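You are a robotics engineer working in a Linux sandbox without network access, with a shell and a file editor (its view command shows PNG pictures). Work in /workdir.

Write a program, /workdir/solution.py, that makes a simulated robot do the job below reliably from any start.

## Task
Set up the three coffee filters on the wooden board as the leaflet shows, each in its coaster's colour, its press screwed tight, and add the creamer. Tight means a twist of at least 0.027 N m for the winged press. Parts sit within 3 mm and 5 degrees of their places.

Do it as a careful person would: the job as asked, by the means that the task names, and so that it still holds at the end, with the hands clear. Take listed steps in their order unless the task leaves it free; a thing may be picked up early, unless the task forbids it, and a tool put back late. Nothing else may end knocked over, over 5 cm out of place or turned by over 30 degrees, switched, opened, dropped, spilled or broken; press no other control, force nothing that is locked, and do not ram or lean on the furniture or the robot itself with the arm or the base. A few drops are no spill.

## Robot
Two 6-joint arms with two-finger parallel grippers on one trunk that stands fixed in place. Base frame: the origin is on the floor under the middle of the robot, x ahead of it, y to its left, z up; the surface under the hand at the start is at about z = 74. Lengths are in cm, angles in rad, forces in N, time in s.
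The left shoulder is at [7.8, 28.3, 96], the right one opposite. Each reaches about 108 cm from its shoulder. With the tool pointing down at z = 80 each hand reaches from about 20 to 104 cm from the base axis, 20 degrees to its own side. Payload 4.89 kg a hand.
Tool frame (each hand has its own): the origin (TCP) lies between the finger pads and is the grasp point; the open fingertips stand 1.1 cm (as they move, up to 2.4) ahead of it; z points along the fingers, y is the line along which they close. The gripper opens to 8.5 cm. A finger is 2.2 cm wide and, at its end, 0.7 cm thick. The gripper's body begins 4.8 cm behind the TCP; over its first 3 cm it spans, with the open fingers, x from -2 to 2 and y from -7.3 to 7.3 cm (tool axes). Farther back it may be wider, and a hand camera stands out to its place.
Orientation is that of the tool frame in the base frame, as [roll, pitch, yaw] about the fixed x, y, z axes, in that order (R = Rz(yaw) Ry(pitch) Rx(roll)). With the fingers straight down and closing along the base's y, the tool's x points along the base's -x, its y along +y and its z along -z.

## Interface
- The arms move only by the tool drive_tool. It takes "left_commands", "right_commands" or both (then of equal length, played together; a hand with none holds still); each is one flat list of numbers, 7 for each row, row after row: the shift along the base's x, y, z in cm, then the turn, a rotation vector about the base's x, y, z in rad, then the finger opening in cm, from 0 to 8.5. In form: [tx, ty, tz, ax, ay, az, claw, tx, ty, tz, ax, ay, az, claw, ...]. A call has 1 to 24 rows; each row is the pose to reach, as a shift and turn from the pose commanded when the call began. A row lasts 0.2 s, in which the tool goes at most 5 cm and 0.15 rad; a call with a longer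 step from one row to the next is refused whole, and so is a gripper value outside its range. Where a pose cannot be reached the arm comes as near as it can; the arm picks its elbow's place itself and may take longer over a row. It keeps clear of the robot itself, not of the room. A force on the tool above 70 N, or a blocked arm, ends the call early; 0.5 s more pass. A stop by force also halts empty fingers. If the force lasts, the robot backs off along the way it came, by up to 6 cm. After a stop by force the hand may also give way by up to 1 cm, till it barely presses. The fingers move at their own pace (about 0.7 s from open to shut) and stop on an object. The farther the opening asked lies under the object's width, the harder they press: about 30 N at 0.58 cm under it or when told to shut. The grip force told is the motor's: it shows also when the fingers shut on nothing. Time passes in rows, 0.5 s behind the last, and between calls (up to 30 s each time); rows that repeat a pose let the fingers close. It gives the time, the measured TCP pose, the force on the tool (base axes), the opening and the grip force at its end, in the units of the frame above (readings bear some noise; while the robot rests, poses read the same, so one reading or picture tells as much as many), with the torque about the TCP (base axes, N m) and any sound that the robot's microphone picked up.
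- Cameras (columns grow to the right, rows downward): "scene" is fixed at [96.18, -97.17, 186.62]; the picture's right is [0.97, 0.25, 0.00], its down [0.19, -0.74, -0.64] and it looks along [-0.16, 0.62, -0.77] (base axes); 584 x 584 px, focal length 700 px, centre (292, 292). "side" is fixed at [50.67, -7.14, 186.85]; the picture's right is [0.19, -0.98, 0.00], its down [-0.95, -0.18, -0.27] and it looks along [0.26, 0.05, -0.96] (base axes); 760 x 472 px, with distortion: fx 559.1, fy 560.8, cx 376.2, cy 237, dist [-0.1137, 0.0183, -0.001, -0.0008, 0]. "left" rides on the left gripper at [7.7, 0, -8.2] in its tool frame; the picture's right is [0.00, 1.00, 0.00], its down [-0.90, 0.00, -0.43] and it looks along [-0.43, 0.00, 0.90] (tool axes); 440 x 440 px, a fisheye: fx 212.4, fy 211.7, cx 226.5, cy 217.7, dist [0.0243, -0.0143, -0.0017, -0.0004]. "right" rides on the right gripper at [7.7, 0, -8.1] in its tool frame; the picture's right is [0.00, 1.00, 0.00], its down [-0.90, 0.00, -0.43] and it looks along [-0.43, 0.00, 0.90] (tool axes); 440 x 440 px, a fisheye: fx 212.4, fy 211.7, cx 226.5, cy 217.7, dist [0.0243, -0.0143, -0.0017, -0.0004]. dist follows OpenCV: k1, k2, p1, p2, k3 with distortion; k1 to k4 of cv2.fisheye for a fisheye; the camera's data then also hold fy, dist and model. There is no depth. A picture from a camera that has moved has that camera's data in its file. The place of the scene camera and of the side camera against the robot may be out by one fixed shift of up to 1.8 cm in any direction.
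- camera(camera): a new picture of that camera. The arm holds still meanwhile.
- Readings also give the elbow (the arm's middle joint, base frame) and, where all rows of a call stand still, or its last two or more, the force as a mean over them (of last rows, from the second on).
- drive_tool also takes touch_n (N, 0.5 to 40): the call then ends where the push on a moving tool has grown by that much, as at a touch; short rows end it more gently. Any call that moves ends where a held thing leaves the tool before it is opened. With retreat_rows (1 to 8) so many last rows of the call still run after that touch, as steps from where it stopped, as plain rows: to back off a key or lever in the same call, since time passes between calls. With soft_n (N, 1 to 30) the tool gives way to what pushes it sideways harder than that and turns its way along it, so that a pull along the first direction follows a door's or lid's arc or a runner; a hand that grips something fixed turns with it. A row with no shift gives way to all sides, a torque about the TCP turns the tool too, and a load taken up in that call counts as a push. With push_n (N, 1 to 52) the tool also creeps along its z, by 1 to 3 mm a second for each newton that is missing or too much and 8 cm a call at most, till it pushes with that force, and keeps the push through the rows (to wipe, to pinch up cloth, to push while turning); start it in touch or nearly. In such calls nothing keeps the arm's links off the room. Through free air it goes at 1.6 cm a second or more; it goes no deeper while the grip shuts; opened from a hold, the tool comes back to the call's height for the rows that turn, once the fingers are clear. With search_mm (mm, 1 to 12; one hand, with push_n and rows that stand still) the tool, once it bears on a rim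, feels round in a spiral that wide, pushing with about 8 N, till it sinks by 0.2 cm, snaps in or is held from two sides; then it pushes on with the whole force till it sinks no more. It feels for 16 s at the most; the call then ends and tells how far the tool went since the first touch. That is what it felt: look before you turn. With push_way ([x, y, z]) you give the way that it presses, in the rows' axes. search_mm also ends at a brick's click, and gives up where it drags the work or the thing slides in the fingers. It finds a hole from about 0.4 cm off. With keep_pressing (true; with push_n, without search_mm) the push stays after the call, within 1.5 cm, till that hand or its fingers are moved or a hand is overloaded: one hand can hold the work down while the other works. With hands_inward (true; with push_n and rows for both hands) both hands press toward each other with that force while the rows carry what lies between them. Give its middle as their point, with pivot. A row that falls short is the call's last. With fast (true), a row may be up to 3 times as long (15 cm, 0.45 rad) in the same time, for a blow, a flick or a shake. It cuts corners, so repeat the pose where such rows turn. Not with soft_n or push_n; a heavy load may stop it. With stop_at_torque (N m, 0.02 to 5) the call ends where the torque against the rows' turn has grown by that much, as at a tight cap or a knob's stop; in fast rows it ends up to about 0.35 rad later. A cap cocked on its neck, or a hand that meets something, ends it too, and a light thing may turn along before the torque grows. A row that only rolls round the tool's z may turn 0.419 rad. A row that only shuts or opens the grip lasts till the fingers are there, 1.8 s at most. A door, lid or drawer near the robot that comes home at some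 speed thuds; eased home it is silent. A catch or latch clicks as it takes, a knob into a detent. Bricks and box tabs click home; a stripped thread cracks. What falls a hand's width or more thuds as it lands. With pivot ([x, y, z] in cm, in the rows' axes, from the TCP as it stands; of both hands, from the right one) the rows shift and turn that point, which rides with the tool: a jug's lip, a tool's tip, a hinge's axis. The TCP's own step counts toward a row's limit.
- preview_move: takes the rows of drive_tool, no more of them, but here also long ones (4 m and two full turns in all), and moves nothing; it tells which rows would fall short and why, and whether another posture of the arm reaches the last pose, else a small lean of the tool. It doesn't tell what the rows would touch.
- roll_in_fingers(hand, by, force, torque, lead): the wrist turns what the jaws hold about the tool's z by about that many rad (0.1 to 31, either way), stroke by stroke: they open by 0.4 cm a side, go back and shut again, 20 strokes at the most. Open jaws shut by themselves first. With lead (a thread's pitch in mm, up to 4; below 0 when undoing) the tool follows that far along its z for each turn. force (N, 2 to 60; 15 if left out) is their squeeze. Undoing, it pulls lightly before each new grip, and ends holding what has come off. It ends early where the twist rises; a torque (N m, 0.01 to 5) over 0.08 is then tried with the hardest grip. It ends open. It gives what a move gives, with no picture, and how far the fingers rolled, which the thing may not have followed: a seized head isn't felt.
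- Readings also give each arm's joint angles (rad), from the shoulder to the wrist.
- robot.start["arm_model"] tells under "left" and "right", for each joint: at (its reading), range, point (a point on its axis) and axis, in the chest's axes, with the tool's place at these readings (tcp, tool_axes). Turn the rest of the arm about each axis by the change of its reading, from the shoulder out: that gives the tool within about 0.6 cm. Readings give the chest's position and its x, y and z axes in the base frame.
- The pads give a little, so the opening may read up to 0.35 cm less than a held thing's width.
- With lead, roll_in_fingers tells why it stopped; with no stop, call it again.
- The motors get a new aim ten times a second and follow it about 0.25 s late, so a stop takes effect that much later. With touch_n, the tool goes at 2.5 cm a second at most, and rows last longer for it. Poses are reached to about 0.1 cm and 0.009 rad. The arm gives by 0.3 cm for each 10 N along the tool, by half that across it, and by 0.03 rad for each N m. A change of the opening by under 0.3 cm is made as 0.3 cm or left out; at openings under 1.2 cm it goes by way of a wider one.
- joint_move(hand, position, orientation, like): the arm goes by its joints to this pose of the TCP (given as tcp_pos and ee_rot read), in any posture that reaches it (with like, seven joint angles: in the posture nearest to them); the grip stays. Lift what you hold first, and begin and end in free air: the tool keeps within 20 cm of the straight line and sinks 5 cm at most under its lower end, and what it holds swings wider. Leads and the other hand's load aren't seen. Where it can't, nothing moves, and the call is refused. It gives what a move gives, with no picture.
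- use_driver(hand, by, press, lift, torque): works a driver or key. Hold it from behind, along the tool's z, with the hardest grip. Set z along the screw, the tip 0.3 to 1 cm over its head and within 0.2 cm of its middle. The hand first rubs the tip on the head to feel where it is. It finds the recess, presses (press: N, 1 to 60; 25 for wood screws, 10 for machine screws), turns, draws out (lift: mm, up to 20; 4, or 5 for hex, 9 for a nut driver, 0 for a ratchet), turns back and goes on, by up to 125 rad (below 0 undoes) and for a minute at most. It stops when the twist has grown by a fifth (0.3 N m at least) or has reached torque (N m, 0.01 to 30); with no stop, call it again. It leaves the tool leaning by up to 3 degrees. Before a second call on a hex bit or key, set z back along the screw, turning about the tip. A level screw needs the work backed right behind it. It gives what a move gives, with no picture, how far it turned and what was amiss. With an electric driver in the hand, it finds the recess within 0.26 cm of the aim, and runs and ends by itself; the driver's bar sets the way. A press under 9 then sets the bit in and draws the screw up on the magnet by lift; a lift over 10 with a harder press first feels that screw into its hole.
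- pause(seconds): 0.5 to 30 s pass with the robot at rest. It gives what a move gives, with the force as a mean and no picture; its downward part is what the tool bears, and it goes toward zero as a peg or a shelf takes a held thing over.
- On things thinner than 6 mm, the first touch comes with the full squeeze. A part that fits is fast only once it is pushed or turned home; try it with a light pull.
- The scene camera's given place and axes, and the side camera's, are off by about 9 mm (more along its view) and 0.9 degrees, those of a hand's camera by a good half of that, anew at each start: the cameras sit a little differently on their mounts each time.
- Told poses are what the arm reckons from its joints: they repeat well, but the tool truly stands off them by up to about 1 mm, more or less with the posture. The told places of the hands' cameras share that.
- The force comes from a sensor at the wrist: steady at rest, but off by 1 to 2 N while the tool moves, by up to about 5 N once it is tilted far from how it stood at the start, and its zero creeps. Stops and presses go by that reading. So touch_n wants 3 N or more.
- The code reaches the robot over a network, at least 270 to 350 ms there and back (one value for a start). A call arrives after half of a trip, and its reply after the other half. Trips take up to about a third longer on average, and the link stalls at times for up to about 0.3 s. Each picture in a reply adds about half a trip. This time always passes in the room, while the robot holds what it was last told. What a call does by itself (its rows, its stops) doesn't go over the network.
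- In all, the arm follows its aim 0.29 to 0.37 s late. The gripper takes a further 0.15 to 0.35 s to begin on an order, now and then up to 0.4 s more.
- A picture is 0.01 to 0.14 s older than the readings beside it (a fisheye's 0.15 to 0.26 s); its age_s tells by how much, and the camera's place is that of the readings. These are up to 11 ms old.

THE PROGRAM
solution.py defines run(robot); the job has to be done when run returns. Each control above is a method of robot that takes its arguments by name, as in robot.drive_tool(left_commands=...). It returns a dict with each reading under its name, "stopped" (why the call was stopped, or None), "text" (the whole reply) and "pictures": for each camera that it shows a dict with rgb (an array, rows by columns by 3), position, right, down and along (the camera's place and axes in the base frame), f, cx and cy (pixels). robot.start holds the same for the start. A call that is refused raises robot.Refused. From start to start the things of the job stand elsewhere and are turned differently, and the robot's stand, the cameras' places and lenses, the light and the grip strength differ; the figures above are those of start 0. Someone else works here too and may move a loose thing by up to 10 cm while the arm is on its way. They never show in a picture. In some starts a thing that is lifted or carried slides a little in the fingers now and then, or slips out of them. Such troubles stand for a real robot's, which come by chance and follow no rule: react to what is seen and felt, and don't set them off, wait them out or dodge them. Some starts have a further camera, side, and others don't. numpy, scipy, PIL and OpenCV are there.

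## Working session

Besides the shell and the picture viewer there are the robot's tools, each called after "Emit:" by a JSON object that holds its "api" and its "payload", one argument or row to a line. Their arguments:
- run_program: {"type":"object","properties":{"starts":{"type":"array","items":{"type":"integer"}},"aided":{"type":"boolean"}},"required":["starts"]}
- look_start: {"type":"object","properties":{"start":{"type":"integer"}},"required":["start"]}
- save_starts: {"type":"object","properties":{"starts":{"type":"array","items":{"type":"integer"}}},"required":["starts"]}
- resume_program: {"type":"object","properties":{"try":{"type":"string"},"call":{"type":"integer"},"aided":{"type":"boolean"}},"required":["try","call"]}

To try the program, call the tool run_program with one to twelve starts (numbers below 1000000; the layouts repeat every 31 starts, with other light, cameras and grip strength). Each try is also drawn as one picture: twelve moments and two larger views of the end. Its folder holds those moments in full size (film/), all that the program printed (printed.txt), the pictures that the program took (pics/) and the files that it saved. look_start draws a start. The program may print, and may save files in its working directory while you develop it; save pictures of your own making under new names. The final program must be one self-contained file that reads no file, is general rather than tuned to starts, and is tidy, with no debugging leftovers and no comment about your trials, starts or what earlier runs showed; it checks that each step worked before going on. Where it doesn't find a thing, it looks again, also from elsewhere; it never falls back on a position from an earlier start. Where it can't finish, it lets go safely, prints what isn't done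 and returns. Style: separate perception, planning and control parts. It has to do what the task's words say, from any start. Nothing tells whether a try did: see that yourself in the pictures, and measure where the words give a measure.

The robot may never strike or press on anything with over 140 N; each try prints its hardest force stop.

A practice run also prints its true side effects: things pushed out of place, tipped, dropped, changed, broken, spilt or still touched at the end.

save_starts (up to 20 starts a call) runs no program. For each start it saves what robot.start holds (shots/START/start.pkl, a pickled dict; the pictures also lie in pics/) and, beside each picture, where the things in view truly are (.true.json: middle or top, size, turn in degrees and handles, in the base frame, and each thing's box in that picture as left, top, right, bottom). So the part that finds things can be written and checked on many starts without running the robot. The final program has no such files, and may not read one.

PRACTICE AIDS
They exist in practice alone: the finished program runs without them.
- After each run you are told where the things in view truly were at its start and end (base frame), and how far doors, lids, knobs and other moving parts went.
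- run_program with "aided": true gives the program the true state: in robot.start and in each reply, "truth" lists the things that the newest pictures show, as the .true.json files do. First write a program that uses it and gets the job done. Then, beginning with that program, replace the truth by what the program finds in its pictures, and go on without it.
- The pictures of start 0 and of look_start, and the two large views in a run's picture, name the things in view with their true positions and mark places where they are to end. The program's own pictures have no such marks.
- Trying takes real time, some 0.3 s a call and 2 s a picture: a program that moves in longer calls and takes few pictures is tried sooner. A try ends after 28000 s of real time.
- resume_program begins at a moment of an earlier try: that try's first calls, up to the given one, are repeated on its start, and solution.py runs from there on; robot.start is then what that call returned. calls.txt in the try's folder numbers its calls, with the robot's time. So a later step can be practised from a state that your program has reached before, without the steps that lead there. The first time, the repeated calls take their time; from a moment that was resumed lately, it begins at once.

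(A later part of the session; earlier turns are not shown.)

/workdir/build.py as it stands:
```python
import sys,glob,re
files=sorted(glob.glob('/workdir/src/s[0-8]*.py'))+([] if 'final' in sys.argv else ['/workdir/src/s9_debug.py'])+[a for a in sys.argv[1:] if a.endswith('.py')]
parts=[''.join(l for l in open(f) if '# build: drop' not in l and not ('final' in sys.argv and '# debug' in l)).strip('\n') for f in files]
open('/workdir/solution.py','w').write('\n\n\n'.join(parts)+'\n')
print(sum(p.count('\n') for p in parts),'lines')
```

```bash
cd /workdir && cat dev/t_plan.py; cat tmp/exp_cream.py; cat dev/t_why.py; cat dev/prep.py; cat dev/logs.py
```

```text
"""planning-only dry run of the whole job on a layout"""
from prep import *
import time
def dry(w,verbose=True):
    pl=Planner(w); stacks={c:[] for c in (*COLOURS,'grey')}; busy='left'; log=[]; fails=[]
    steps=[(GLASS,'red'),(GLASS,'gold'),(CREAMER,'grey'),(GLASS,'blue')]+[(k,c) for k in STACK[1:] for c in COLOURS]
    for kind,colour in steps:
        goal=Goal(w.coaster(colour)@shift(z=kind.seat),all_round(UPRIGHT),kind.sink,tuple(stacks[colour]))
        for n in range(5):
            parts=[p for p in w.parts if p.kind is kind and not p.placed and p.colour in(colour,'grey')]
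            d=[(t.cost,i,t) for i,p in enumerate(parts) if (t:=pl.transfer(p,[goal],busy))]
            if d: _,i,t=min(d); part=parts[i]
            else:
                nb=sorted((o for o in w.parts if not o.placed and o not in parts),key=lambda o:min(np.linalg.norm(o.middle-p.middle) for p in parts))
                t=pl.staging(parts,busy) or pl.staging(nb[:3],busy)
                if not t: break
                part=t.part
            load=Load(part,inverse(t.grip.frame)@part.frame); f=pl.placings(t.side,load,t.grip.width,t.goal,t.grip.frame)[0][1]
            ps=ARMS[t.side].poses(np.array([t.grip.frame,f]))
            log.append(f"{'' if d else '*'}{part.kind.name[-5:]}:{t.side[0]}{ps[0,4]/DEG:.0f}{'' if d else '/w%.1f'%t.grip.width}({t.cost:.0f})")
            if d and kind is LID and len(pl.lowering(t.side,load,t.grip.width,f,goal))<3: log.append('NOHINGE')
            if pl.route(t.side,pl.park(t.side),backed_off(t.grip.frame),8.5) is None: log.append('NOROUTE')
            part.frame=f@load.frame; busy=t.side
            if d: part.placed=True; stacks[colour].append(part); break
        if not d:
            fails.append(f'{parts[0]} at {parts[0].middle[:2]} yaw {heading(parts[0].frame[:,2])/DEG:.0f}'); part=parts[0]; part.frame=goal.spot; part.placed=True; stacks[colour].append(part)
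        if kind is PRESS:
            c=pl.screwing(np.append(goal.spot[:2,3],TABLE+THREAD_START+3.9+2.44),stacks[colour],busy)
            if c is None: fails.append('screw '+colour)
            else: log.append(f'S{c[0][0]}{(c[1][1]-c[1][0])/DEG:.0f}'); busy=c[0]
    return log,fails
if __name__=='__main__':
  for run in sys.argv[1:]:
    P,w,T=survey(run); w.parts=T; t=time.time(); log,fails=dry(w)
    print(run,' '.join(log),'FAILS',fails,round(time.time()-t),flush=True)
def run(robot):
    np.set_printoptions(suppress=True, linewidth=200, precision=2)
    rig = Rig(robot); side = "left"; rig.opening[side] = 3.76; rig.held[side] = 4.56
    rng = np.random.default_rng(1)
    hover = rig.frame(side); tool = shift(z=-4.25) @ hover
    def truth():
        t = robot.camera(camera=side)["truth"]
        return [(x["centre"], x["tilt"]) for x in t if "creamer" in x["name"]]
    print(truth())
    for n in range(14):
        e = rng.uniform(-0.3, 0.3, 2) - [0, 0.1]
        rig.shift_to(side, shift(*e, 1.8) @ tool, 0.4)
        rig.feel_to(side, shift(*e, -1.4) @ tool, 0.22, 3.0)
        a = rig.frame(side)[2, 3] - tool[2, 3]; t = rig.state["time_s"]
        if a > 0.35:
            rig.feel_for_hole(side)
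        print(n, e, "%.2f %.2f" % (a, rig.frame(side)[2, 3] - tool[2, 3]), round(rig.state["time_s"] - t), rig.force(side), truth(), (rig.state["stopped"] or "")[:60])
        rig.shift_to(side, shift(z=1.8 - (rig.frame(side)[2, 3] - tool[2, 3])) @ rig.frame(side), 0.3)
from logs import *
def why(w,part,busy='left'):
    pl=Planner(w); grips=grips_for(part); print(part,part.middle,'tilt',tilt_of(part.frame)/DEG,'bearing',part.bearing/DEG,len(grips),'grips')
    for side in SIDES:
        op=pl.pickings(side,part,grips)
        ps=[ARMS[side].poses(g.frame[None])[0] for c,g in op]
        print(side,len(op),[(round(c,1),g.width,(p[3:]/DEG).round().tolist()) for (c,g),p in list(zip(op,ps))[:8]])
        m=ARMS[side].solve(np.array([g.frame for g in grips]))[0]; print('  reachable',(m>0).sum())
    t=pl.staging([part],busy); print('staging',t and (t.side,t.grip.width,t.cost))
    return pl,grips
if __name__=='__main__':
    r=load(sys.argv[1])[int(sys.argv[2])]; w=world_of(r); print('leaflet',w.leaflet[:2,3],heading(w.leaflet[:,0])/DEG)
    for p in w.parts:
        if p.lying and not p.placed: why(w,p)
from logs import *
from stats import truth
from plan_test import parts_of
import os
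def survey(run):
    L=load(run)[:19]; P=[pic(r,np.eye(4)) for r in L]
    f=f'/workdir/tmp/cal_{run}.pkl'
    if not os.path.exists(f): pickle.dump(calibrate({'right':P[1:6],'left':P[10:15]},L[1]['board']),open(f,'wb'))
    board,mounts,_=pickle.load(open(f,'rb'))
    w=World(); w.board=board; w.colours=COLOURS
    for p in P: p.interpret(mounts[p.rec['side']],w)
    w.leaflet=find_leaflet(P,board)
    for p in P: p.interpret(mounts[p.rec['side']],w)
    os.chdir('/workdir')
    return P,w,parts_of(truth(int(run.split('start')[1])%31))

def compare(F,T):
    out=[]; worst=0
    for t in T:
        c=[f for f in F if f.kind is t.kind and f.colour==t.colour]
        if not c: out.append(f'MISSING {t}'); continue
        f=min(c,key=lambda f:np.linalg.norm(f.middle-t.middle)); d=f.middle[:2]-t.middle[:2]; e=''
        a=0
        if t.kind is CUP: a=wrap(heading(f.frame[:,0])-heading(t.frame[:,0]),np.pi)/DEG
        if t.kind is PRESS: a=wrap(heading(f.frame[:,2])-heading(t.frame[:,2]))/DEG; e=' tilt %.0f'%(tilt_of(f.frame)/DEG) if abs(tilt_of(f.frame)-tilt_of(t.frame))>.05 else ''
        worst=max(worst,np.linalg.norm(d))
        if np.linalg.norm(d)>.3 or abs(a)>6 or e: out.append(f'{t} {t.middle[:2]} off {d} {a:.0f}{e}')
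    return out,round(worst,2)
import sys,pickle; sys.path[:0]=['/workdir/src','/workdir/tmp','/workdir/dev']
from s4_job import *
np.set_printoptions(precision=2,suppress=True,linewidth=200)
def load(run):
    out=[]
    with open(f'/workdir/runs/{run}/log.pkl','rb') as f:
        while True:
            try: out.append(pickle.load(f))
            except EOFError: return out
def world_of(r):
    w=World(); w.board=r['board']; w.leaflet=r['leaflet']; w.colours=COLOURS
    K={k.name:k for k in RESTS}
    for n,c,f,pl in r['parts']: w.parts.append(Part(K[n],c,f)); w.parts[-1].placed=pl
    return w
def pic(r,mount=None):
    pieces=[]
    for hand in SIDES:
        frame=r['frames'][hand]; own=hand_pieces(r['widths'][hand])
        pieces+=[(carry(frame,p.centres),p.radius) for p in (own[:-3] if hand==r['side'] else own)]
        pieces+=[(c[None],q+.5) for c,q in zip(ARMS[hand].solve(frame[None])[2][0],Arm.RADII)]
    p=Picture(r['data'],pieces,r['mount'] if mount is None else mount,world_of(r)); p.rec=r; return p
def grid(ims,n,f='/workdir/tmp/a.png'):
    ims=list(ims)+[ims[0]*0]*(-len(ims)%n); cv2.imwrite(f,np.ascontiguousarray(np.vstack([np.hstack(ims[i:i+n]) for i in range(0,len(ims),n)])[:,:,::-1]))
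def bright(rgb): return (255*(rgb/255)**.7).astype(np.uint8)
def outline(im,mask,col):
    cs,_=cv2.findContours(mask.astype(np.uint8),cv2.RETR_LIST,cv2.CHAIN_APPROX_NONE); cv2.drawContours(im,cs,-1,col,1); return im

def draw_part(im,p,part,col=(0,255,0),k=1,o=(0,0)):
    pts,_=part.kind.outline((inverse(part.frame)@p.frame)[:3,3])
    for q in (p.project(carry(part.frame,pts))-o+.5)*k-.5:
        x,y=int(round(q[0])),int(round(q[1]))
        if 0<=x<im.shape[1] and 0<=y<im.shape[0]: im[y,x]=col
    return im
def crop(p,parts,size=300,pad=14,cols=((0,255,0),(255,0,255),(255,255,0))):
    uv=np.vstack([p.project(carry(q.frame,q.kind.corners)) for q in parts]); c=(uv.max(0)+uv.min(0))/2; h=(uv.max(0)-uv.min(0)).max()/2+pad; k=size/2/h; o=c-h
    im=cv2.warpAffine(bright(p.rgb),np.array([[k,0,(.5-o[0])*k-.5],[0,k,(.5-o[1])*k-.5]]),(size,size),flags=cv2.INTER_CUBIC)
    for q,col in zip(parts,cols): draw_part(im,p,q,col,k,o)
    return im
```

```bash
cd /workdir/dev && export OMP_NUM_THREADS=1 && (timeout 570 python3 t_plan.py 013_start1 013_start2 013_start3 013_start4 > ../tmp/o1 2>&1 & timeout 570 python3 t_plan.py 013_start5 013_start6 013_start7 013_start8 > ../tmp/o2 2>&1; wait); cat ../tmp/o1 ../tmp/o2
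```

```text
013_start1 glass:l-0(1) glass:l15(1) eamer:l15(2) glass:l25(2) plate:r-0(1) plate:r-0(0) plate:l-0(1) cup:r15(2) cup:r-0(1) cup:r15(1) *press:r37/w0.6(2) press:r-0(1) Sr335 *press:r-21/w1.0(2) *press:r37/w0.6(2) press:r-0(1) Sr335 *press:r-13/w0.6(1) *press:r37/w0.6(2) press:r-0(1) Sr335 lid:l-0(1) lid:l-0(0) lid:l35(3) FAILS [] 19
013_start2 glass:l-0(1) glass:l-0(1) eamer:l15(1) glass:l-0(1) plate:l15(1) plate:r-0(1) plate:l15(1) cup:r15(2) cup:r-0(1) cup:r-0(1) *press:r37/w0.6(3) press:r-0(1) Sr335 *press:r-48/w0.6(1) press:r-0(0) Sr335 *press:r-13/w0.6(1) *press:r37/w0.6(2) press:r-0(0) Sr340 lid:r15(1) lid:l25(2) lid:l-0(1) FAILS [] 17
013_start3 glass:l-0(1) glass:l-0(1) eamer:l25(2) glass:l25(2) plate:r-0(1) plate:r-0(0) plate:r-0(1) cup:r-0(1) cup:r15(1) cup:r-0(1) *press:r37/w0.6(2) press:r-0(1) Sr335 *press:r37/w0.6(2) press:r-0(1) Sr340 *press:r-47/w0.6(2) press:r-0(1) Sr335 lid:l-0(1) lid:l-0(0) lid:l15(1) FAILS [] 15
013_start4 glass:l-0(1) glass:l-0(1) eamer:l15(2) glass:l25(2) plate:r-0(1) plate:r-0(0) plate:r15(1) cup:r-0(1) cup:r-0(1) cup:r-0(1) *press:r41/w1.0(9) press:r-0(1) Sr335 *press:r-47/w0.6(1) press:r-0(0) Sr340 *press:r-9/w4.3(3) *press:r37/w0.6(2) press:r-0(0) Sr335 lid:r-0(0) lid:r-0(0) lid:l15(1) FAILS [] 15
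013_start5 glass:l-0(1) glass:l-0(1) eamer:l15(2) glass:l35(2) plate:r-0(1) plate:r15(1) plate:r-0(0) cup:r-0(1) cup:r-0(1) cup:r-0(1) *press:r-42/w0.6(11) press:r-0(1) Sr335 *press:r37/w0.6(2) press:r-0(1) Sr340 *press:r13/w0.6(1) *press:r37/w0.6(2) press:r-0(0) Sr335 lid:l15(1) lid:l-0(0) lid:l15(1) FAILS [] 18
013_start6 glass:l-0(1) glass:l-0(1) eamer:l-0(1) glass:l25(2) plate:l-0(0) plate:l15(1) plate:l-0(0) cup:r15(1) cup:r-0(1) cup:r-0(1) *press:r-47/w0.6(2) press:r15(1) Sl335 *press:r37/w0.6(2) press:r-0(1) Sr340 *press:r13/w0.6(1) *press:r37/w0.6(2) press:r-0(1) Sr335 lid:l-0(1) lid:l-0(0) lid:l-0(0) FAILS [] 18
013_start7 glass:l-0(1) glass:l15(1) eamer:l25(2) glass:l25(2) plate:l-0(0) plate:r15(1) plate:l15(1) cup:r15(2) cup:r-0(1) cup:r-0(1) *press:r37/w0.6(1) press:r15(1) Sl335 *press:r29/w0.2(5) *press:r37/w0.6(1) press:r-0(0) Sr335 *press:r1/w4.3(3) *press:r-47/w0.6(2) press:r-0(1) Sr335 lid:l-0(1) lid:r25(3) lid:l15(1) FAILS [] 15
013_start8 glass:l-0(1) glass:l-0(1) eamer:l25(2) glass:l25(2) plate:r15(1) plate:r-0(0) plate:l15(1) cup:r-0(1) cup:r15(1) cup:r-0(1) *press:r37/w0.6(1) press:r-0(1) Sr335 *press:r37/w0.6(2) press:r-0(1) Sr335 *press:r41/w1.0(9) press:r-0(0) Sr335 lid:r15(1) lid:r-0(0) lid:l35(3) FAILS [] 13
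```

```bash
cd /workdir && python3 build.py && grep -n "def work_in\|def holds\|thread_on" solution.py && tail -12 solution.py && ls runs | tail -3
```

```text
2378 lines
1564:    def holds(self, side, width):
1932:    def work_in(self, side, height):


Rig.photograph, Rig.drive, Job.look, Job.measure_load, Job.regrip = _photograph, _logged_drive, _logged_look, _logged_measure, _logged_regrip


def run(robot):
    np.set_printoptions(suppress=True, linewidth=200)
    try:
        _run(robot)
    except (Exception, _Abort):
        print(_tb.format_exc())
    print("cpu", round(_time.process_time(), 1), "sim", _STATE["rig"].state["time_s"])
024_start27
024_start28
025_start27
```

Emit:
{"api": "run_program", "payload": {
  "starts": [23,18,27,16,0,9,29,30,1,2],
  "aided": true
}}

```text
start 23: the program ran to its end; ended at 1391 s after 635 calls; force stops 0; side effects: none; picture: runs/026_start23/film.png
truly, at the start (base frame, cm): short glass middle [93.4, 18.6, 77.8], turned 81.0 degrees; red drip plate middle [96.0, -6.6, 74.9], turned -163.0 degrees; red brewing cup middle [88.2, -34.9, 76.7], turned 174.0 degrees; red phin lid middle [70.4, 31.0, 75.9], turned 69.0 degrees; short glass middle [96.1, 30.4, 77.8], turned 83.0 degrees; gold drip plate middle [94.7, -21.2, 74.9], turned -52.0 degrees; gold brewing cup middle [85.7, -44.4, 76.7], turned -100.0 degrees; gold phin lid middle [63.3, -1.2, 75.9], turned -90.0 degrees; short glass middle [78.9, 16.7, 77.8], turned 56.0 degrees; blue drip plate middle [95.1, 6.1, 74.9], turned -64.0 degrees; blue brewing cup middle [63.8, -24.1, 76.7], turned 56.0 degrees; blue phin lid middle [86.7, 40.0, 75.9], turned 65.0 degrees; china creamer middle [55.1, 7.5, 76.5], turned 160.0 degrees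; winged press middle [58.4, -37.8, 75.6], turned 97.0 degrees; winged press middle [112.5, -35.1, 75.6], turned -69.0 degrees; winged press middle [69.1, -33.8, 75.6], turned -61.0 degrees
truly, at the end (base frame, cm): short glass middle [78.1, -5.0, 79.6], turned 34.0 degrees; red drip plate middle [78.0, 5.4, 83.6], turned 64.0 degrees; red brewing cup middle [78.0, 5.3, 86.3], turned -91.0 degrees; red phin lid middle [77.9, 5.3, 90.3], turned 9.0 degrees; short glass middle [78.1, -15.6, 79.6], turned -21.0 degrees; gold drip plate middle [78.1, -5.2, 83.6], turned 121.0 degrees; gold brewing cup middle [78.2, -5.2, 86.3], turned 90.0 degrees; gold phin lid middle [78.2, -5.2, 90.3], turned -119.0 degrees; short glass middle [78.1, 5.4, 79.6], turned 20.0 degrees; blue drip plate middle [78.0, -15.5, 83.6], turned -53.0 degrees; blue brewing cup middle [78.0, -15.6, 86.3], turned 89.0 degrees; blue phin lid middle [77.9, -15.5, 90.3], turned -25.0 degrees; china creamer middle [78.0, -23.1, 78.3], turned 114.0 degrees; winged press middle [78.0, -15.6, 87.4], turned -46.0 degrees; winged press middle [78.0, 5.3, 87.4], turned -30.0 degrees
cpu 60.6 sim 1391.2

start 18: the program ran to its end; ended at 1571 s after 707 calls; force stops 0; side effects: none; picture: runs/026_start18/film.png
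truly, at the start (base frame, cm): short glass middle [100.2, 28.7, 77.8], turned 24.0 degrees; red drip plate middle [88.0, 1.3, 74.9], turned -62.0 degrees; red brewing cup middle [86.1, -21.4, 76.7], turned 117.0 degrees; red phin lid middle [73.0, 32.7, 75.9], turned -66.0 degrees; short glass middle [84.6, 24.3, 77.8], turned -114.0 degrees; gold drip plate middle [89.9, -10.2, 74.9], turned -92.0 degrees; gold brewing cup middle [70.3, -38.5, 76.7], turned 164.0 degrees; gold phin lid middle [101.8, 41.9, 75.9], turned -93.0 degrees; short glass middle [88.5, 33.6, 77.8], turned -66.0 degrees; blue drip plate middle [89.4, 14.0, 74.9], turned -89.0 degrees; blue brewing cup middle [72.5, -22.2, 76.7], turned -84.0 degrees; blue phin lid middle [67.7, 42.5, 75.9], turned -135.0 degrees; china creamer middle [83.2, 45.0, 76.5], turned 86.0 degrees; winged press middle [60.5, -4.4, 75.6], turned -90.0 degrees; winged press middle [81.4, -41.2, 75.6], turned -22.0 degrees; winged press middle [53.4, -12.4, 75.6], turned -141.0 degrees
truly, at the end (base frame, cm): short glass middle [73.1, -5.5, 79.6], turned -69.0 degrees; red drip plate middle [73.0, 15.4, 83.6], turned 74.0 degrees; red brewing cup middle [73.1, 15.4, 86.3], turned -91.0 degrees; red phin lid middle [73.0, 15.5, 90.3], turned -51.0 degrees; short glass middle [73.1, 15.4, 79.6], turned -146.0 degrees; gold drip plate middle [73.1, 5.0, 83.6], turned 123.0 degrees; gold brewing cup middle [73.0, 4.9, 86.3], turned 91.0 degrees; gold phin lid middle [73.0, 4.9, 90.3], turned 177.0 degrees; short glass middle [73.1, 4.9, 79.6], turned -112.0 degrees; blue drip plate middle [73.0, -5.5, 83.6], turned -35.0 degrees; blue brewing cup middle [73.0, -5.5, 86.3], turned -90.0 degrees; blue phin lid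 middle [73.0, -5.6, 90.3], turned -61.0 degrees; china creamer middle [73.0, -13.0, 78.3], turned -23.0 degrees; winged press middle [73.1, 15.4, 87.4], turned -75.0 degrees; winged press middle [73.0, -5.5, 87.4], turned -28.0 degrees; winged press middle [73.0, 4.9, 87.4], turned 103.0 degrees
trouble with the press of the gold filter: it slipped out of the fingers
trouble with the press of the gold filter: it slipped out of the fingers
trouble with the press of the blue filter: it slipped out of the fingers
cpu 67.9 sim 1570.7

start 27: the program ran to its end; ended at 1400 s after 637 calls; force stops 0; side effects: none; picture: runs/026_start27/film.png
truly, at the start (base frame, cm): short glass middle [89.5, 17.2, 77.8], turned -88.0 degrees; red drip plate middle [90.6, -8.4, 74.9], turned -11.0 degrees; red brewing cup middle [72.0, -33.5, 76.7], turned -149.0 degrees; red phin lid middle [76.7, 31.7, 75.9], turned 139.0 degrees; short glass middle [94.6, 37.1, 77.8], turned -80.0 degrees; gold drip plate middle [88.3, -27.0, 74.9], turned -92.0 degrees; gold brewing cup middle [82.6, -57.0, 76.7], turned 158.0 degrees; gold phin lid middle [58.0, 10.4, 75.9], turned 27.0 degrees; short glass middle [75.0, 22.3, 77.8], turned -82.0 degrees; blue drip plate middle [90.1, 4.0, 74.9], turned -105.0 degrees; blue brewing cup middle [56.3, -41.1, 76.7], turned 2.0 degrees; blue phin lid middle [61.3, 22.2, 75.9], turned -78.0 degrees; china creamer middle [96.0, 27.9, 76.5], turned 14.0 degrees; winged press middle [60.1, -13.4, 75.6], turned 78.0 degrees; winged press middle [91.9, -42.8, 75.6], turned 171.0 degrees; winged press middle [98.3, -28.9, 75.6], turned 63.0 degrees
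truly, at the end (base frame, cm): short glass middle [73.1, -5.0, 79.6], turned -62.0 degrees; red drip plate middle [73.1, 5.4, 83.6], turned -154.0 degrees; red brewing cup middle [73.0, 5.4, 86.3], turned 89.0 degrees; red phin lid middle [72.9, 5.4, 90.3], turned 93.0 degrees; short glass middle [73.1, -15.5, 79.6], turned 172.0 degrees; gold drip plate middle [73.0, -5.0, 83.6], turned -23.0 degrees; gold brewing cup middle [73.0, -5.1, 86.3], turned -89.0 degrees; gold phin lid middle [72.9, -5.1, 90.3], turned -17.0 degrees; short glass middle [73.1, 5.4, 79.6], turned -68.0 degrees; blue drip plate middle [73.0, -15.6, 83.6], turned -96.0 degrees; blue brewing cup middle [73.0, -15.6, 86.3], turned 89.0 degrees; blue phin lid middle [72.9, -15.7, 90.3], turned -153.0 degrees; china creamer middle [73.0, -23.1, 78.3], turned -89.0 degrees; winged press middle [73.0, 5.4, 87.4], turned 12.0 degrees; winged press middle [73.0, -5.1, 87.4], turned -15.0 degrees; winged press middle [73.0, -15.6, 87.4], turned 18.0 degrees
cpu 53.0 sim 1399.9

start 16: the program ran to its end; ended at 1573 s after 700 calls; force stops 0; side effects: none; picture: runs/026_start16/film.png
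truly, at the start (base frame, cm): short glass middle [107.0, 25.1, 77.8], turned -51.0 degrees; red drip plate middle [89.5, -12.2, 74.9], turned 136.0 degrees; red brewing cup middle [86.1, -36.1, 76.7], turned -52.0 degrees; red phin lid middle [79.1, 13.2, 75.9], turned -159.0 degrees; short glass middle [89.4, 30.1, 77.8], turned 157.0 degrees; gold drip plate middle [87.9, -24.2, 74.9], turned 90.0 degrees; gold brewing cup middle [86.9, -50.6, 76.7], turned 149.0 degrees; gold phin lid middle [60.4, 19.6, 75.9], turned -118.0 degrees; short glass middle [78.1, 38.1, 77.8], turned -119.0 degrees; blue drip plate middle [86.2, 0.5, 74.9], turned -101.0 degrees; blue brewing cup middle [58.3, -32.1, 76.7], turned -91.0 degrees; blue phin lid middle [60.6, -11.5, 75.9], turned -118.0 degrees; china creamer middle [105.1, 13.8, 76.5], turned 44.0 degrees; winged press middle [76.5, -38.8, 75.6], turned 151.0 degrees; winged press middle [55.8, -54.0, 75.6], turned -104.0 degrees; winged press middle [77.3, -50.4, 75.6], turned 142.0 degrees
truly, at the end (base frame, cm): short glass middle [73.1, -20.5, 79.6], turned -122.0 degrees; red drip plate middle [73.0, 0.4, 83.6], turned -115.0 degrees; red brewing cup middle [72.9, 0.5, 86.3], turned 89.0 degrees; red phin lid middle [72.9, 0.5, 90.3], turned -174.0 degrees; short glass middle [73.1, 0.5, 79.6], turned -160.0 degrees; gold drip plate middle [73.0, -10.0, 83.6], turned 99.0 degrees; gold brewing cup middle [72.9, -10.1, 86.3], turned -92.0 degrees; gold phin lid middle [73.0, -10.1, 90.3], turned 166.0 degrees; short glass middle [73.1, -10.0, 79.6], turned 147.0 degrees; blue drip plate middle [73.1, -20.6, 83.6], turned 26.0 degrees; blue brewing cup middle [73.1, -20.6, 86.3], turned 89.0 degrees; blue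 phin lid middle [73.1, -20.7, 90.3], turned -73.0 degrees; china creamer middle [73.0, -28.0, 78.3], turned -13.0 degrees; winged press middle [72.9, -10.1, 87.4], turned -34.0 degrees; winged press middle [73.1, -20.6, 87.4], turned -152.0 degrees; winged press middle [72.9, 0.5, 87.4], turned 1.0 degrees
the glass is no longer where it was
the table has changed
trouble with the press of the gold filter: it slipped out of the fingers
trouble with the press of the gold filter: it slipped out of the fingers
cpu 68.0 sim 1573.2

start 0: the program ran to its end; ended at 1418 s after 638 calls; force stops 0; side effects: none; picture: runs/026_start0/film.png
truly, at the start (base frame, cm): short glass middle [71.5, 36.0, 77.8], turned -140.0 degrees; red drip plate middle [86.5, -10.8, 74.9], turned 2.0 degrees; red brewing cup middle [61.4, -52.0, 76.7], turned -76.0 degrees; red phin lid middle [81.0, 19.2, 75.9], turned -79.0 degrees; short glass middle [83.1, 44.5, 77.8], turned 179.0 degrees; gold drip plate middle [85.8, -33.9, 74.9], turned 52.0 degrees; gold brewing cup middle [58.4, -28.0, 76.7], turned 98.0 degrees; gold phin lid middle [58.2, 3.7, 75.9], turned -123.0 degrees; short glass middle [89.3, 2.7, 77.8], turned 151.0 degrees; blue drip plate middle [98.2, 26.5, 74.9], turned -11.0 degrees; blue brewing cup middle [89.2, -53.3, 76.7], turned 147.0 degrees; blue phin lid middle [58.3, 19.3, 75.9], turned -131.0 degrees; china creamer middle [79.8, 33.1, 76.5], turned -95.0 degrees; winged press middle [68.3, -39.6, 75.6], turned 148.0 degrees; winged press middle [77.0, -52.7, 75.6], turned 48.0 degrees; winged press middle [104.8, -38.3, 75.6], turned -52.0 degrees
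truly, at the end (base frame, cm): short glass middle [73.1, -5.0, 79.6], turned 144.0 degrees; red drip plate middle [73.0, 5.5, 83.6], turned 146.0 degrees; red brewing cup middle [73.0, 5.5, 86.3], turned 90.0 degrees; red phin lid middle [72.9, 5.5, 90.3], turned -64.0 degrees; short glass middle [73.1, -15.5, 79.6], turned 41.0 degrees; gold drip plate middle [73.1, -5.0, 83.6], turned -82.0 degrees; gold brewing cup middle [73.2, -5.1, 86.3], turned -91.0 degrees; gold phin lid middle [73.1, -5.1, 90.3], turned -138.0 degrees; short glass middle [73.1, 5.5, 79.6], turned 179.0 degrees; blue drip plate middle [73.0, -15.6, 83.6], turned -37.0 degrees; blue brewing cup middle [73.0, -15.6, 86.3], turned -91.0 degrees; blue phin lid middle [72.9, -15.6, 90.3], turned 155.0 degrees; china creamer middle [73.0, -23.1, 78.3], turned 159.0 degrees; winged press middle [73.0, 5.5, 87.4], turned 150.0 degrees; winged press middle [73.2, -5.1, 87.4], turned -15.0 degrees; winged press middle [73.0, -15.6, 87.4], turned 27.0 degrees
cpu 55.9 sim 1418.3

start 9: the program ran to its end; ended at 1491 s after 704 calls; force stops 0; side effects: none; picture: runs/026_start9/film.png
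truly, at the start (base frame, cm): short glass middle [86.5, 24.3, 77.8], turned 172.0 degrees; red drip plate middle [87.1, -1.8, 74.9], turned -92.0 degrees; red brewing cup middle [73.7, -25.6, 76.7], turned -46.0 degrees; red phin lid middle [74.6, 38.2, 75.9], turned -68.0 degrees; short glass middle [91.6, 53.5, 77.8], turned 145.0 degrees; gold drip plate middle [58.1, 2.0, 74.9], turned 132.0 degrees; gold brewing cup middle [62.6, -36.2, 76.7], turned -50.0 degrees; gold phin lid middle [58.7, 16.2, 75.9], turned 1.0 degrees; short glass middle [61.4, 35.9, 77.8], turned 24.0 degrees; blue drip plate middle [90.5, 13.7, 74.9], turned 140.0 degrees; blue brewing cup middle [91.8, -25.0, 76.7], turned -122.0 degrees; blue phin lid middle [95.6, 41.5, 75.9], turned -9.0 degrees; china creamer middle [79.5, 47.9, 76.5], turned -108.0 degrees; winged press middle [90.0, -11.2, 75.6], turned 41.0 degrees; winged press middle [83.2, -21.5, 75.6], turned 51.0 degrees; winged press middle [71.8, -41.7, 75.6], turned -77.0 degrees
truly, at the end (base frame, cm): short glass middle [73.1, 15.5, 79.6], turned 154.0 degrees; red drip plate middle [73.0, 15.5, 83.6], turned -61.0 degrees; red brewing cup middle [73.0, 15.4, 86.3], turned 88.0 degrees; red phin lid middle [72.9, 15.4, 90.3], turned -97.0 degrees; short glass middle [73.0, -5.5, 79.6], turned 34.0 degrees; gold drip plate middle [73.0, 5.0, 83.6], turned -178.0 degrees; gold brewing cup middle [73.0, 5.0, 86.3], turned -90.0 degrees; gold phin lid middle [73.0, 5.0, 90.3], turned -9.0 degrees; short glass middle [73.0, 5.0, 79.6], turned -54.0 degrees; blue drip plate middle [73.0, -5.6, 83.6], turned -105.0 degrees; blue brewing cup middle [73.0, -5.5, 86.3], turned 89.0 degrees; blue phin lid middle [73.0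, -5.5, 90.3], turned -129.0 degrees; china creamer middle [73.0, -13.0, 78.3], turned -166.0 degrees; winged press middle [73.0, 15.4, 87.4], turned 43.0 degrees; winged press middle [73.0, 5.0, 87.4], turned 33.0 degrees; winged press middle [73.0, -5.5, 87.4], turned 107.0 degrees
trouble with the press of the blue filter: it slipped out of the fingers
cpu 86.2 sim 1490.5

start 29: the program ran to its end; ended at 1520 s after 686 calls; force stops 0; side effects: none; picture: runs/026_start29/film.png
truly, at the start (base frame, cm): short glass middle [105.0, 24.9, 77.8], turned -145.0 degrees; red drip plate middle [86.6, 0.8, 74.9], turned -90.0 degrees; red brewing cup middle [91.9, -22.2, 76.7], turned -82.0 degrees; red phin lid middle [60.7, 30.3, 75.9], turned 34.0 degrees; short glass middle [65.5, 47.8, 77.8], turned -85.0 degrees; gold drip plate middle [88.9, -10.7, 74.9], turned -18.0 degrees; gold brewing cup middle [67.0, -28.7, 76.7], turned -21.0 degrees; gold phin lid middle [107.6, 37.4, 75.9], turned -20.0 degrees; short glass middle [74.6, 32.2, 77.8], turned -8.0 degrees; blue drip plate middle [87.5, 22.7, 74.9], turned -158.0 degrees; blue brewing cup middle [81.0, -25.7, 76.7], turned -107.0 degrees; blue phin lid middle [79.3, 49.1, 75.9], turned -165.0 degrees; china creamer middle [55.6, 41.8, 76.5], turned 29.0 degrees; winged press middle [66.0, -38.5, 75.6], turned -99.0 degrees; winged press middle [97.5, -31.9, 75.6], turned -17.0 degrees; winged press middle [97.3, -42.1, 75.6], turned -125.0 degrees
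truly, at the end (base frame, cm): short glass middle [73.0, -5.5, 79.6], turned -164.0 degrees; red drip plate middle [73.1, 15.5, 83.6], turned 31.0 degrees; red brewing cup middle [73.0, 15.5, 86.3], turned 89.0 degrees; red phin lid middle [72.9, 15.5, 90.3], turned 19.0 degrees; short glass middle [73.1, 5.1, 79.6], turned -162.0 degrees; gold drip plate middle [73.0, 5.1, 83.6], turned 97.0 degrees; gold brewing cup middle [73.0, 5.0, 86.3], turned 89.0 degrees; gold phin lid middle [73.0, 5.1, 90.3], turned -94.0 degrees; short glass middle [73.1, 15.5, 79.6], turned -26.0 degrees; blue drip plate middle [73.0, -5.5, 83.6], turned -166.0 degrees; blue brewing cup middle [73.0, -5.6, 86.3], turned -90.0 degrees; blue phin lid middle [73.0, -5.5, 90.3], turned 104.0 degrees; china creamer middle [73.0, -13.0, 78.3], turned -46.0 degrees; winged press middle [73.0, -5.6, 87.4], turned 74.0 degrees; winged press middle [73.0, 15.5, 87.4], turned 0.0 degrees; winged press middle [73.0, 5.0, 87.4], turned 108.0 degrees
cpu 117.6 sim 1519.9

start 30: the program ran to its end; ended at 1362 s after 632 calls; force stops 0; side effects: none; picture: runs/026_start30/film.png
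truly, at the start (base frame, cm): short glass middle [90.7, 26.1, 77.8], turned 89.0 degrees; red drip plate middle [88.5, 2.0, 74.9], turned -104.0 degrees; red brewing cup middle [92.1, -24.7, 76.7], turned 88.0 degrees; red phin lid middle [81.9, 27.2, 75.9], turned -75.0 degrees; short glass middle [82.7, 50.1, 77.8], turned 28.0 degrees; gold drip plate middle [89.4, -10.6, 74.9], turned -83.0 degrees; gold brewing cup middle [77.8, -38.0, 76.7], turned -131.0 degrees; gold phin lid middle [90.9, 36.3, 75.9], turned -26.0 degrees; short glass middle [72.3, 27.9, 77.8], turned 168.0 degrees; blue drip plate middle [89.2, 16.1, 74.9], turned -82.0 degrees; blue brewing cup middle [82.8, -27.9, 76.7], turned 30.0 degrees; blue phin lid middle [68.7, 41.0, 75.9], turned 63.0 degrees; china creamer middle [55.2, 26.7, 76.5], turned 74.0 degrees; winged press middle [57.0, -25.4, 75.6], turned -149.0 degrees; winged press middle [65.0, -23.7, 75.6], turned -79.0 degrees; winged press middle [83.0, -19.7, 75.6], turned -89.0 degrees
truly, at the end (base frame, cm): short glass middle [73.1, 5.0, 79.6], turned 27.0 degrees; red drip plate middle [73.0, 15.6, 83.6], turned -2.0 degrees; red brewing cup middle [73.1, 15.5, 86.3], turned -92.0 degrees; red phin lid middle [73.0, 15.6, 90.3], turned -120.0 degrees; short glass middle [73.0, -5.5, 79.6], turned -94.0 degrees; gold drip plate middle [73.0, 5.0, 83.6], turned 31.0 degrees; gold brewing cup middle [73.1, 4.9, 86.3], turned -91.0 degrees; gold phin lid middle [73.0, 4.9, 90.3], turned -102.0 degrees; short glass middle [73.1, 15.5, 79.6], turned 136.0 degrees; blue drip plate middle [73.0, -5.5, 83.6], turned 135.0 degrees; blue brewing cup middle [73.0, -5.7, 86.3], turned -92.0 degrees; blue phin lid middle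 [73.0, -5.6, 90.3], turned 168.0 degrees; china creamer middle [73.0, -13.0, 78.3], turned 149.0 degrees; winged press middle [73.1, 4.9, 87.4], turned -91.0 degrees; winged press middle [73.0, -5.7, 87.4], turned 149.0 degrees; winged press middle [73.1, 15.5, 87.4], turned -46.0 degrees
the glass is not where it was
cpu 71.4 sim 1362.2

start 1: the program ran to its end; ended at 1552 s after 663 calls; force stops 0; side effects: none; picture: runs/026_start1/film.png
truly, at the start (base frame, cm): short glass middle [92.8, 38.2, 77.8], turned -86.0 degrees; red drip plate middle [87.5, -7.4, 74.9], turned 0.0 degrees; red brewing cup middle [96.4, -42.4, 76.7], turned 68.0 degrees; red phin lid middle [55.4, 16.1, 75.9], turned 134.0 degrees; short glass middle [79.2, 20.6, 77.8], turned 167.0 degrees; gold drip plate middle [86.8, -21.3, 74.9], turned 150.0 degrees; gold brewing cup middle [76.0, -40.2, 76.7], turned 2.0 degrees; gold phin lid middle [60.4, -17.0, 75.9], turned 60.0 degrees; short glass middle [81.7, 32.9, 77.8], turned 150.0 degrees; blue drip plate middle [87.5, 4.2, 74.9], turned -84.0 degrees; blue brewing cup middle [95.3, -33.9, 76.7], turned -176.0 degrees; blue phin lid middle [107.6, 20.8, 75.9], turned -74.0 degrees; china creamer middle [68.2, 35.3, 76.5], turned -36.0 degrees; winged press middle [63.2, -28.8, 75.6], turned -2.0 degrees; winged press middle [81.4, -32.4, 75.6], turned 113.0 degrees; winged press middle [85.6, -44.7, 75.6], turned 176.0 degrees
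truly, at the end (base frame, cm): short glass middle [73.1, -15.5, 79.6], turned 151.0 degrees; red drip plate middle [73.1, 5.5, 83.6], turned -8.0 degrees; red brewing cup middle [73.0, 5.5, 86.3], turned 90.0 degrees; red phin lid middle [73.0, 5.5, 90.3], turned 89.0 degrees; short glass middle [73.0, 5.5, 79.6], turned -166.0 degrees; gold drip plate middle [73.0, -5.0, 83.6], turned -11.0 degrees; gold brewing cup middle [73.0, -5.1, 86.3], turned 89.0 degrees; gold phin lid middle [73.0, -5.0, 90.3], turned 15.0 degrees; short glass middle [73.1, -5.0, 79.6], turned 88.0 degrees; blue drip plate middle [73.0, -15.4, 83.6], turned -4.0 degrees; blue brewing cup middle [73.0, -15.5, 86.3], turned -91.0 degrees; blue phin lid middle [73.0, -15.4, 90.3], turned -164.0 degrees; china creamer middle [73.0, -23.1, 78.3], turned -142.0 degrees; winged press middle [73.0, -5.1, 87.4], turned 179.0 degrees; winged press middle [73.0, -15.5, 87.4], turned -131.0 degrees; winged press middle [73.0, 5.5, 87.4], turned -12.0 degrees
cpu 135.0 sim 1552.0

start 2: the program ran to its end; ended at 1371 s after 627 calls; force stops 0; side effects: none; picture: runs/026_start2/film.png
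truly, at the start (base frame, cm): short glass middle [83.2, 31.3, 77.8], turned -61.0 degrees; red drip plate middle [91.1, -3.0, 74.9], turned -100.0 degrees; red brewing cup middle [97.2, -45.8, 76.7], turned 158.0 degrees; red phin lid middle [72.4, 22.5, 75.9], turned 112.0 degrees; short glass middle [86.0, 22.0, 77.8], turned -9.0 degrees; gold drip plate middle [90.4, -17.7, 74.9], turned -41.0 degrees; gold brewing cup middle [84.8, -43.7, 76.7], turned -73.0 degrees; gold phin lid middle [76.5, 44.1, 75.9], turned 53.0 degrees; short glass middle [56.8, 14.1, 77.8], turned -179.0 degrees; blue drip plate middle [91.7, 8.5, 74.9], turned -70.0 degrees; blue brewing cup middle [90.1, -30.3, 76.7], turned -32.0 degrees; blue phin lid middle [64.5, 34.4, 75.9], turned 99.0 degrees; china creamer middle [63.6, 23.2, 76.5], turned 89.0 degrees; winged press middle [75.7, -32.8, 75.6], turned 163.0 degrees; winged press middle [65.0, -29.5, 75.6], turned 67.0 degrees; winged press middle [58.8, -41.3, 75.6], turned 1.0 degrees
truly, at the end (base frame, cm): short glass middle [73.0, -10.5, 79.6], turned -123.0 degrees; red drip plate middle [73.0, 10.5, 83.6], turned 115.0 degrees; red brewing cup middle [73.1, 10.4, 86.3], turned 90.0 degrees; red phin lid middle [73.0, 10.4, 90.3], turned 96.0 degrees; short glass middle [73.1, 10.5, 79.6], turned -26.0 degrees; gold drip plate middle [73.1, -0.1, 83.6], turned 29.0 degrees; gold brewing cup middle [73.0, -0.1, 86.3], turned 88.0 degrees; gold phin lid middle [73.0, -0.1, 90.3], turned -24.0 degrees; short glass middle [73.1, 0.0, 79.6], turned 149.0 degrees; blue drip plate middle [73.0, -10.5, 83.6], turned -13.0 degrees; blue brewing cup middle [72.9, -10.4, 86.3], turned 93.0 degrees; blue phin lid middle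 [73.0, -10.5, 90.3], turned 25.0 degrees; china creamer middle [73.0, -18.1, 78.3], turned 14.0 degrees; winged press middle [73.0, -0.1, 87.4], turned 16.0 degrees; winged press middle [72.9, -10.4, 87.4], turned -12.0 degrees; winged press middle [73.1, 10.4, 87.4], turned -31.0 degrees
the glass is no longer where it was
the table has changed
cpu 60.4 sim 1371.0
```

```bash
cd /workdir; grep "PRINT" runs/026_start23/trace.txt | tail -32; grep "TRUTH knobs press" runs/026_start23/trace.txt | cut -c1-170 | awk 'NR%2==0' | tail -14; grep -n " w 0.0 0.[12]" runs/026_*/trace.txt | cut -c1-200 | head
```

```text
[ 108   237.1] PRINT done: the glass of the blue filter
[ 125   275.2] PRINT done: the drip plate of the red filter
[ 141   307.8] PRINT done: the drip plate of the gold filter
[ 159   349.4] PRINT done: the drip plate of the blue filter
[ 177   389.6] PRINT done: the cup of the red filter
[ 194   428.2] PRINT done: the cup of the gold filter
[ 210   463.5] PRINT done: the cup of the blue filter
[ 244   547.7] PRINT done: the press of the red filter
[ 279   625.1] PRINT SCREW 4 False 14.0
[ 281   627.8] PRINT SCREW -1 False 14.0
[ 288   641.7] PRINT SCREW 2 False 14.0
[ 290   644.5] PRINT SCREW 80 False 14.0
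[ 299   661.0] PRINT SCREW -88 True 14.0
[ 320   700.1] PRINT done: screwing the red filter's press tight
[ 354   783.2] PRINT done: the press of the gold filter
[ 388   853.2] PRINT SCREW 1 False 14.0
[ 395   866.7] PRINT SCREW 1 False 14.0
[ 397   869.5] PRINT SCREW 1 False 14.0
[ 404   883.4] PRINT SCREW 82 False 14.0
[ 413   900.0] PRINT SCREW -89 True 14.0
[ 420   910.0] PRINT done: screwing the gold filter's press tight
[ 479  1057.2] PRINT done: the press of the blue filter
[ 514  1134.0] PRINT SCREW 1 False 14.0
[ 521  1147.5] PRINT SCREW 0 False 14.0
[ 523  1150.2] PRINT SCREW 2 False 14.0
[ 530  1163.9] PRINT SCREW 83 False 14.0
[ 534  1169.9] PRINT SCREW 88 True 14.0
[ 546  1191.8] PRINT done: screwing the blue filter's press tight
[ 567  1236.4] PRINT done: the lid of the red filter
[ 586  1277.2] PRINT done: the lid of the gold filter
[ 608  1326.8] PRINT done: the lid of the blue filter
[ 635  1391.2] PRINT cpu 60.6 sim 1391.2
[ 279   625.1]    TRUTH knobs press true-believed [ 0.32  0.01 -1.  ] true [78.2, 5.4, 87.4] tilt 1 / 0.0 yaw -31.0 / -30
[ 288   641.7]    TRUTH knobs press true-believed [ 0.12 -0.09 -1.1 ] true [78.0, 5.3, 87.3] tilt 0 / 0.0 yaw 149.0 / -30
[ 299   661.0]    TRUTH knobs press true-believed [ 0.32 -0.09 -1.1 ] true [78.2, 5.3, 87.3] tilt 1 / 0.0 yaw -32.0 / -30
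[ 308   677.6]    TRUTH knobs press true-believed [ 0.02  0.01 -1.1 ] true [77.9, 5.4, 87.3] tilt 0 / 0.0 yaw 147.0 / -30
[ 317   694.1]    TRUTH knobs press true-believed [ 0.22 -0.09 -1.1 ] true [78.1, 5.3, 87.3] tilt 0 / 0.0 yaw -30.0 / -30
[ 388   853.2]    TRUTH knobs press true-believed [-0.01  0.04 -1.  ] true [78.0, -5.2, 87.4] tilt 1 / 0.0 yaw 30.0 / 30
[ 397   869.5]    TRUTH knobs press true-believed [ 0.09  0.14 -1.1 ] true [78.1, -5.1, 87.3] tilt 0 / 0.0 yaw -150.0 / 30
[ 413   900.0]    TRUTH knobs press true-believed [-0.01  0.14 -1.1 ] true [78.0, -5.1, 87.3] tilt 0 / 0.0 yaw 29.0 / 30
[ 417   904.3]    TRUTH knobs press true-believed [-0.01  0.14 -1.1 ] true [78.0, -5.1, 87.3] tilt 0 / 0.0 yaw -31.0 / 30
[ 514  1134.0]    TRUTH knobs press true-believed [-0.18 -0.   -1.  ] true [78.1, -15.6, 87.4] tilt 1 / 0.0 yaw 93.0 / 90
[ 523  1150.2]    TRUTH knobs press true-believed [-0.18 -0.1  -1.1 ] true [78.1, -15.7, 87.3] tilt 0 / 0.0 yaw -87.0 / 90
[ 534  1169.9]    TRUTH knobs press true-believed [-0.08 -0.   -1.1 ] true [78.2, -15.6, 87.3] tilt 1 / 0.0 yaw 92.0 / 90
[ 543  1186.1]    TRUTH knobs press true-believed [-0.28 -0.1  -1.1 ] true [78.0, -15.7, 87.3] tilt 0 / 0.0 yaw -45.0 / 90
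runs/026_start23/trace.txt:630:[ 428   926.2] R 1  [109.77 -33.37  78.7 ] [11. 39.  3.] w 0.0 0.2 20.1 F [-0.1 -3.3 -1.2] Tz 0.32   open_to<close_on<pick<make_room
runs/026_start23/trace.txt:631:[ 429   928.5] R 6  [109.86 -33.32  81.67] [11. 39.  3.] w 0.0 0.2 21.1 F [-0.4 -3.4 -2.1] Tz 0.3   follow<shift_to<pick<make_room
runs/026_start23/trace.txt:632:[ 430   933.9] R 20  [ 67.07 -34.32  82.97] [-36.  39.   3.] w 0.0 0.2 21.2 F [ 0.3 -1.7 -1.6] Tz 0.13   follow<go<aim<bring
runs/026_start23/trace.txt:633:[ 431   937.5] R 13  [ 62.86 -20.9   80.47] [-71.  39.   4.] w 0.0 0.2 20.4 F [ 0.   0.  -0.2] Tz 0.04   follow<go<aim<bring
runs/026_start23/trace.txt:637:[ 433   941.9] R 13  [ 62.88 -20.95  80.46] [-70.  39.   3.] w 0.0 0.2 20.5 F [ 0.4 -0.2 -0.2] Tz 0.0   follow<go<bring<put_aside
runs/026_start23/trace.txt:638:[ 434   943.5] R 3 {'touch_n': 3.0} [ 62.91 -20.96  79.2 ] [-70.  39.   3.] w 0.0 0.2 19.9 F [-0.1  0.2 -0.6] Tz 0.04   feel_to<<genexpr><bring<put_aside
runs/026_start23/trace.txt:639:[ 435   945.3] R 10 {'touch_n': 3.0} [ 62.89 -20.89  78.68] [-71.  39.   3.] w 0.0 0.2 20.1 F [0.1 0.  0. ] Tz 0.02 stopped in row 5 (right hand):  feel_to<<genexpr><bri
```

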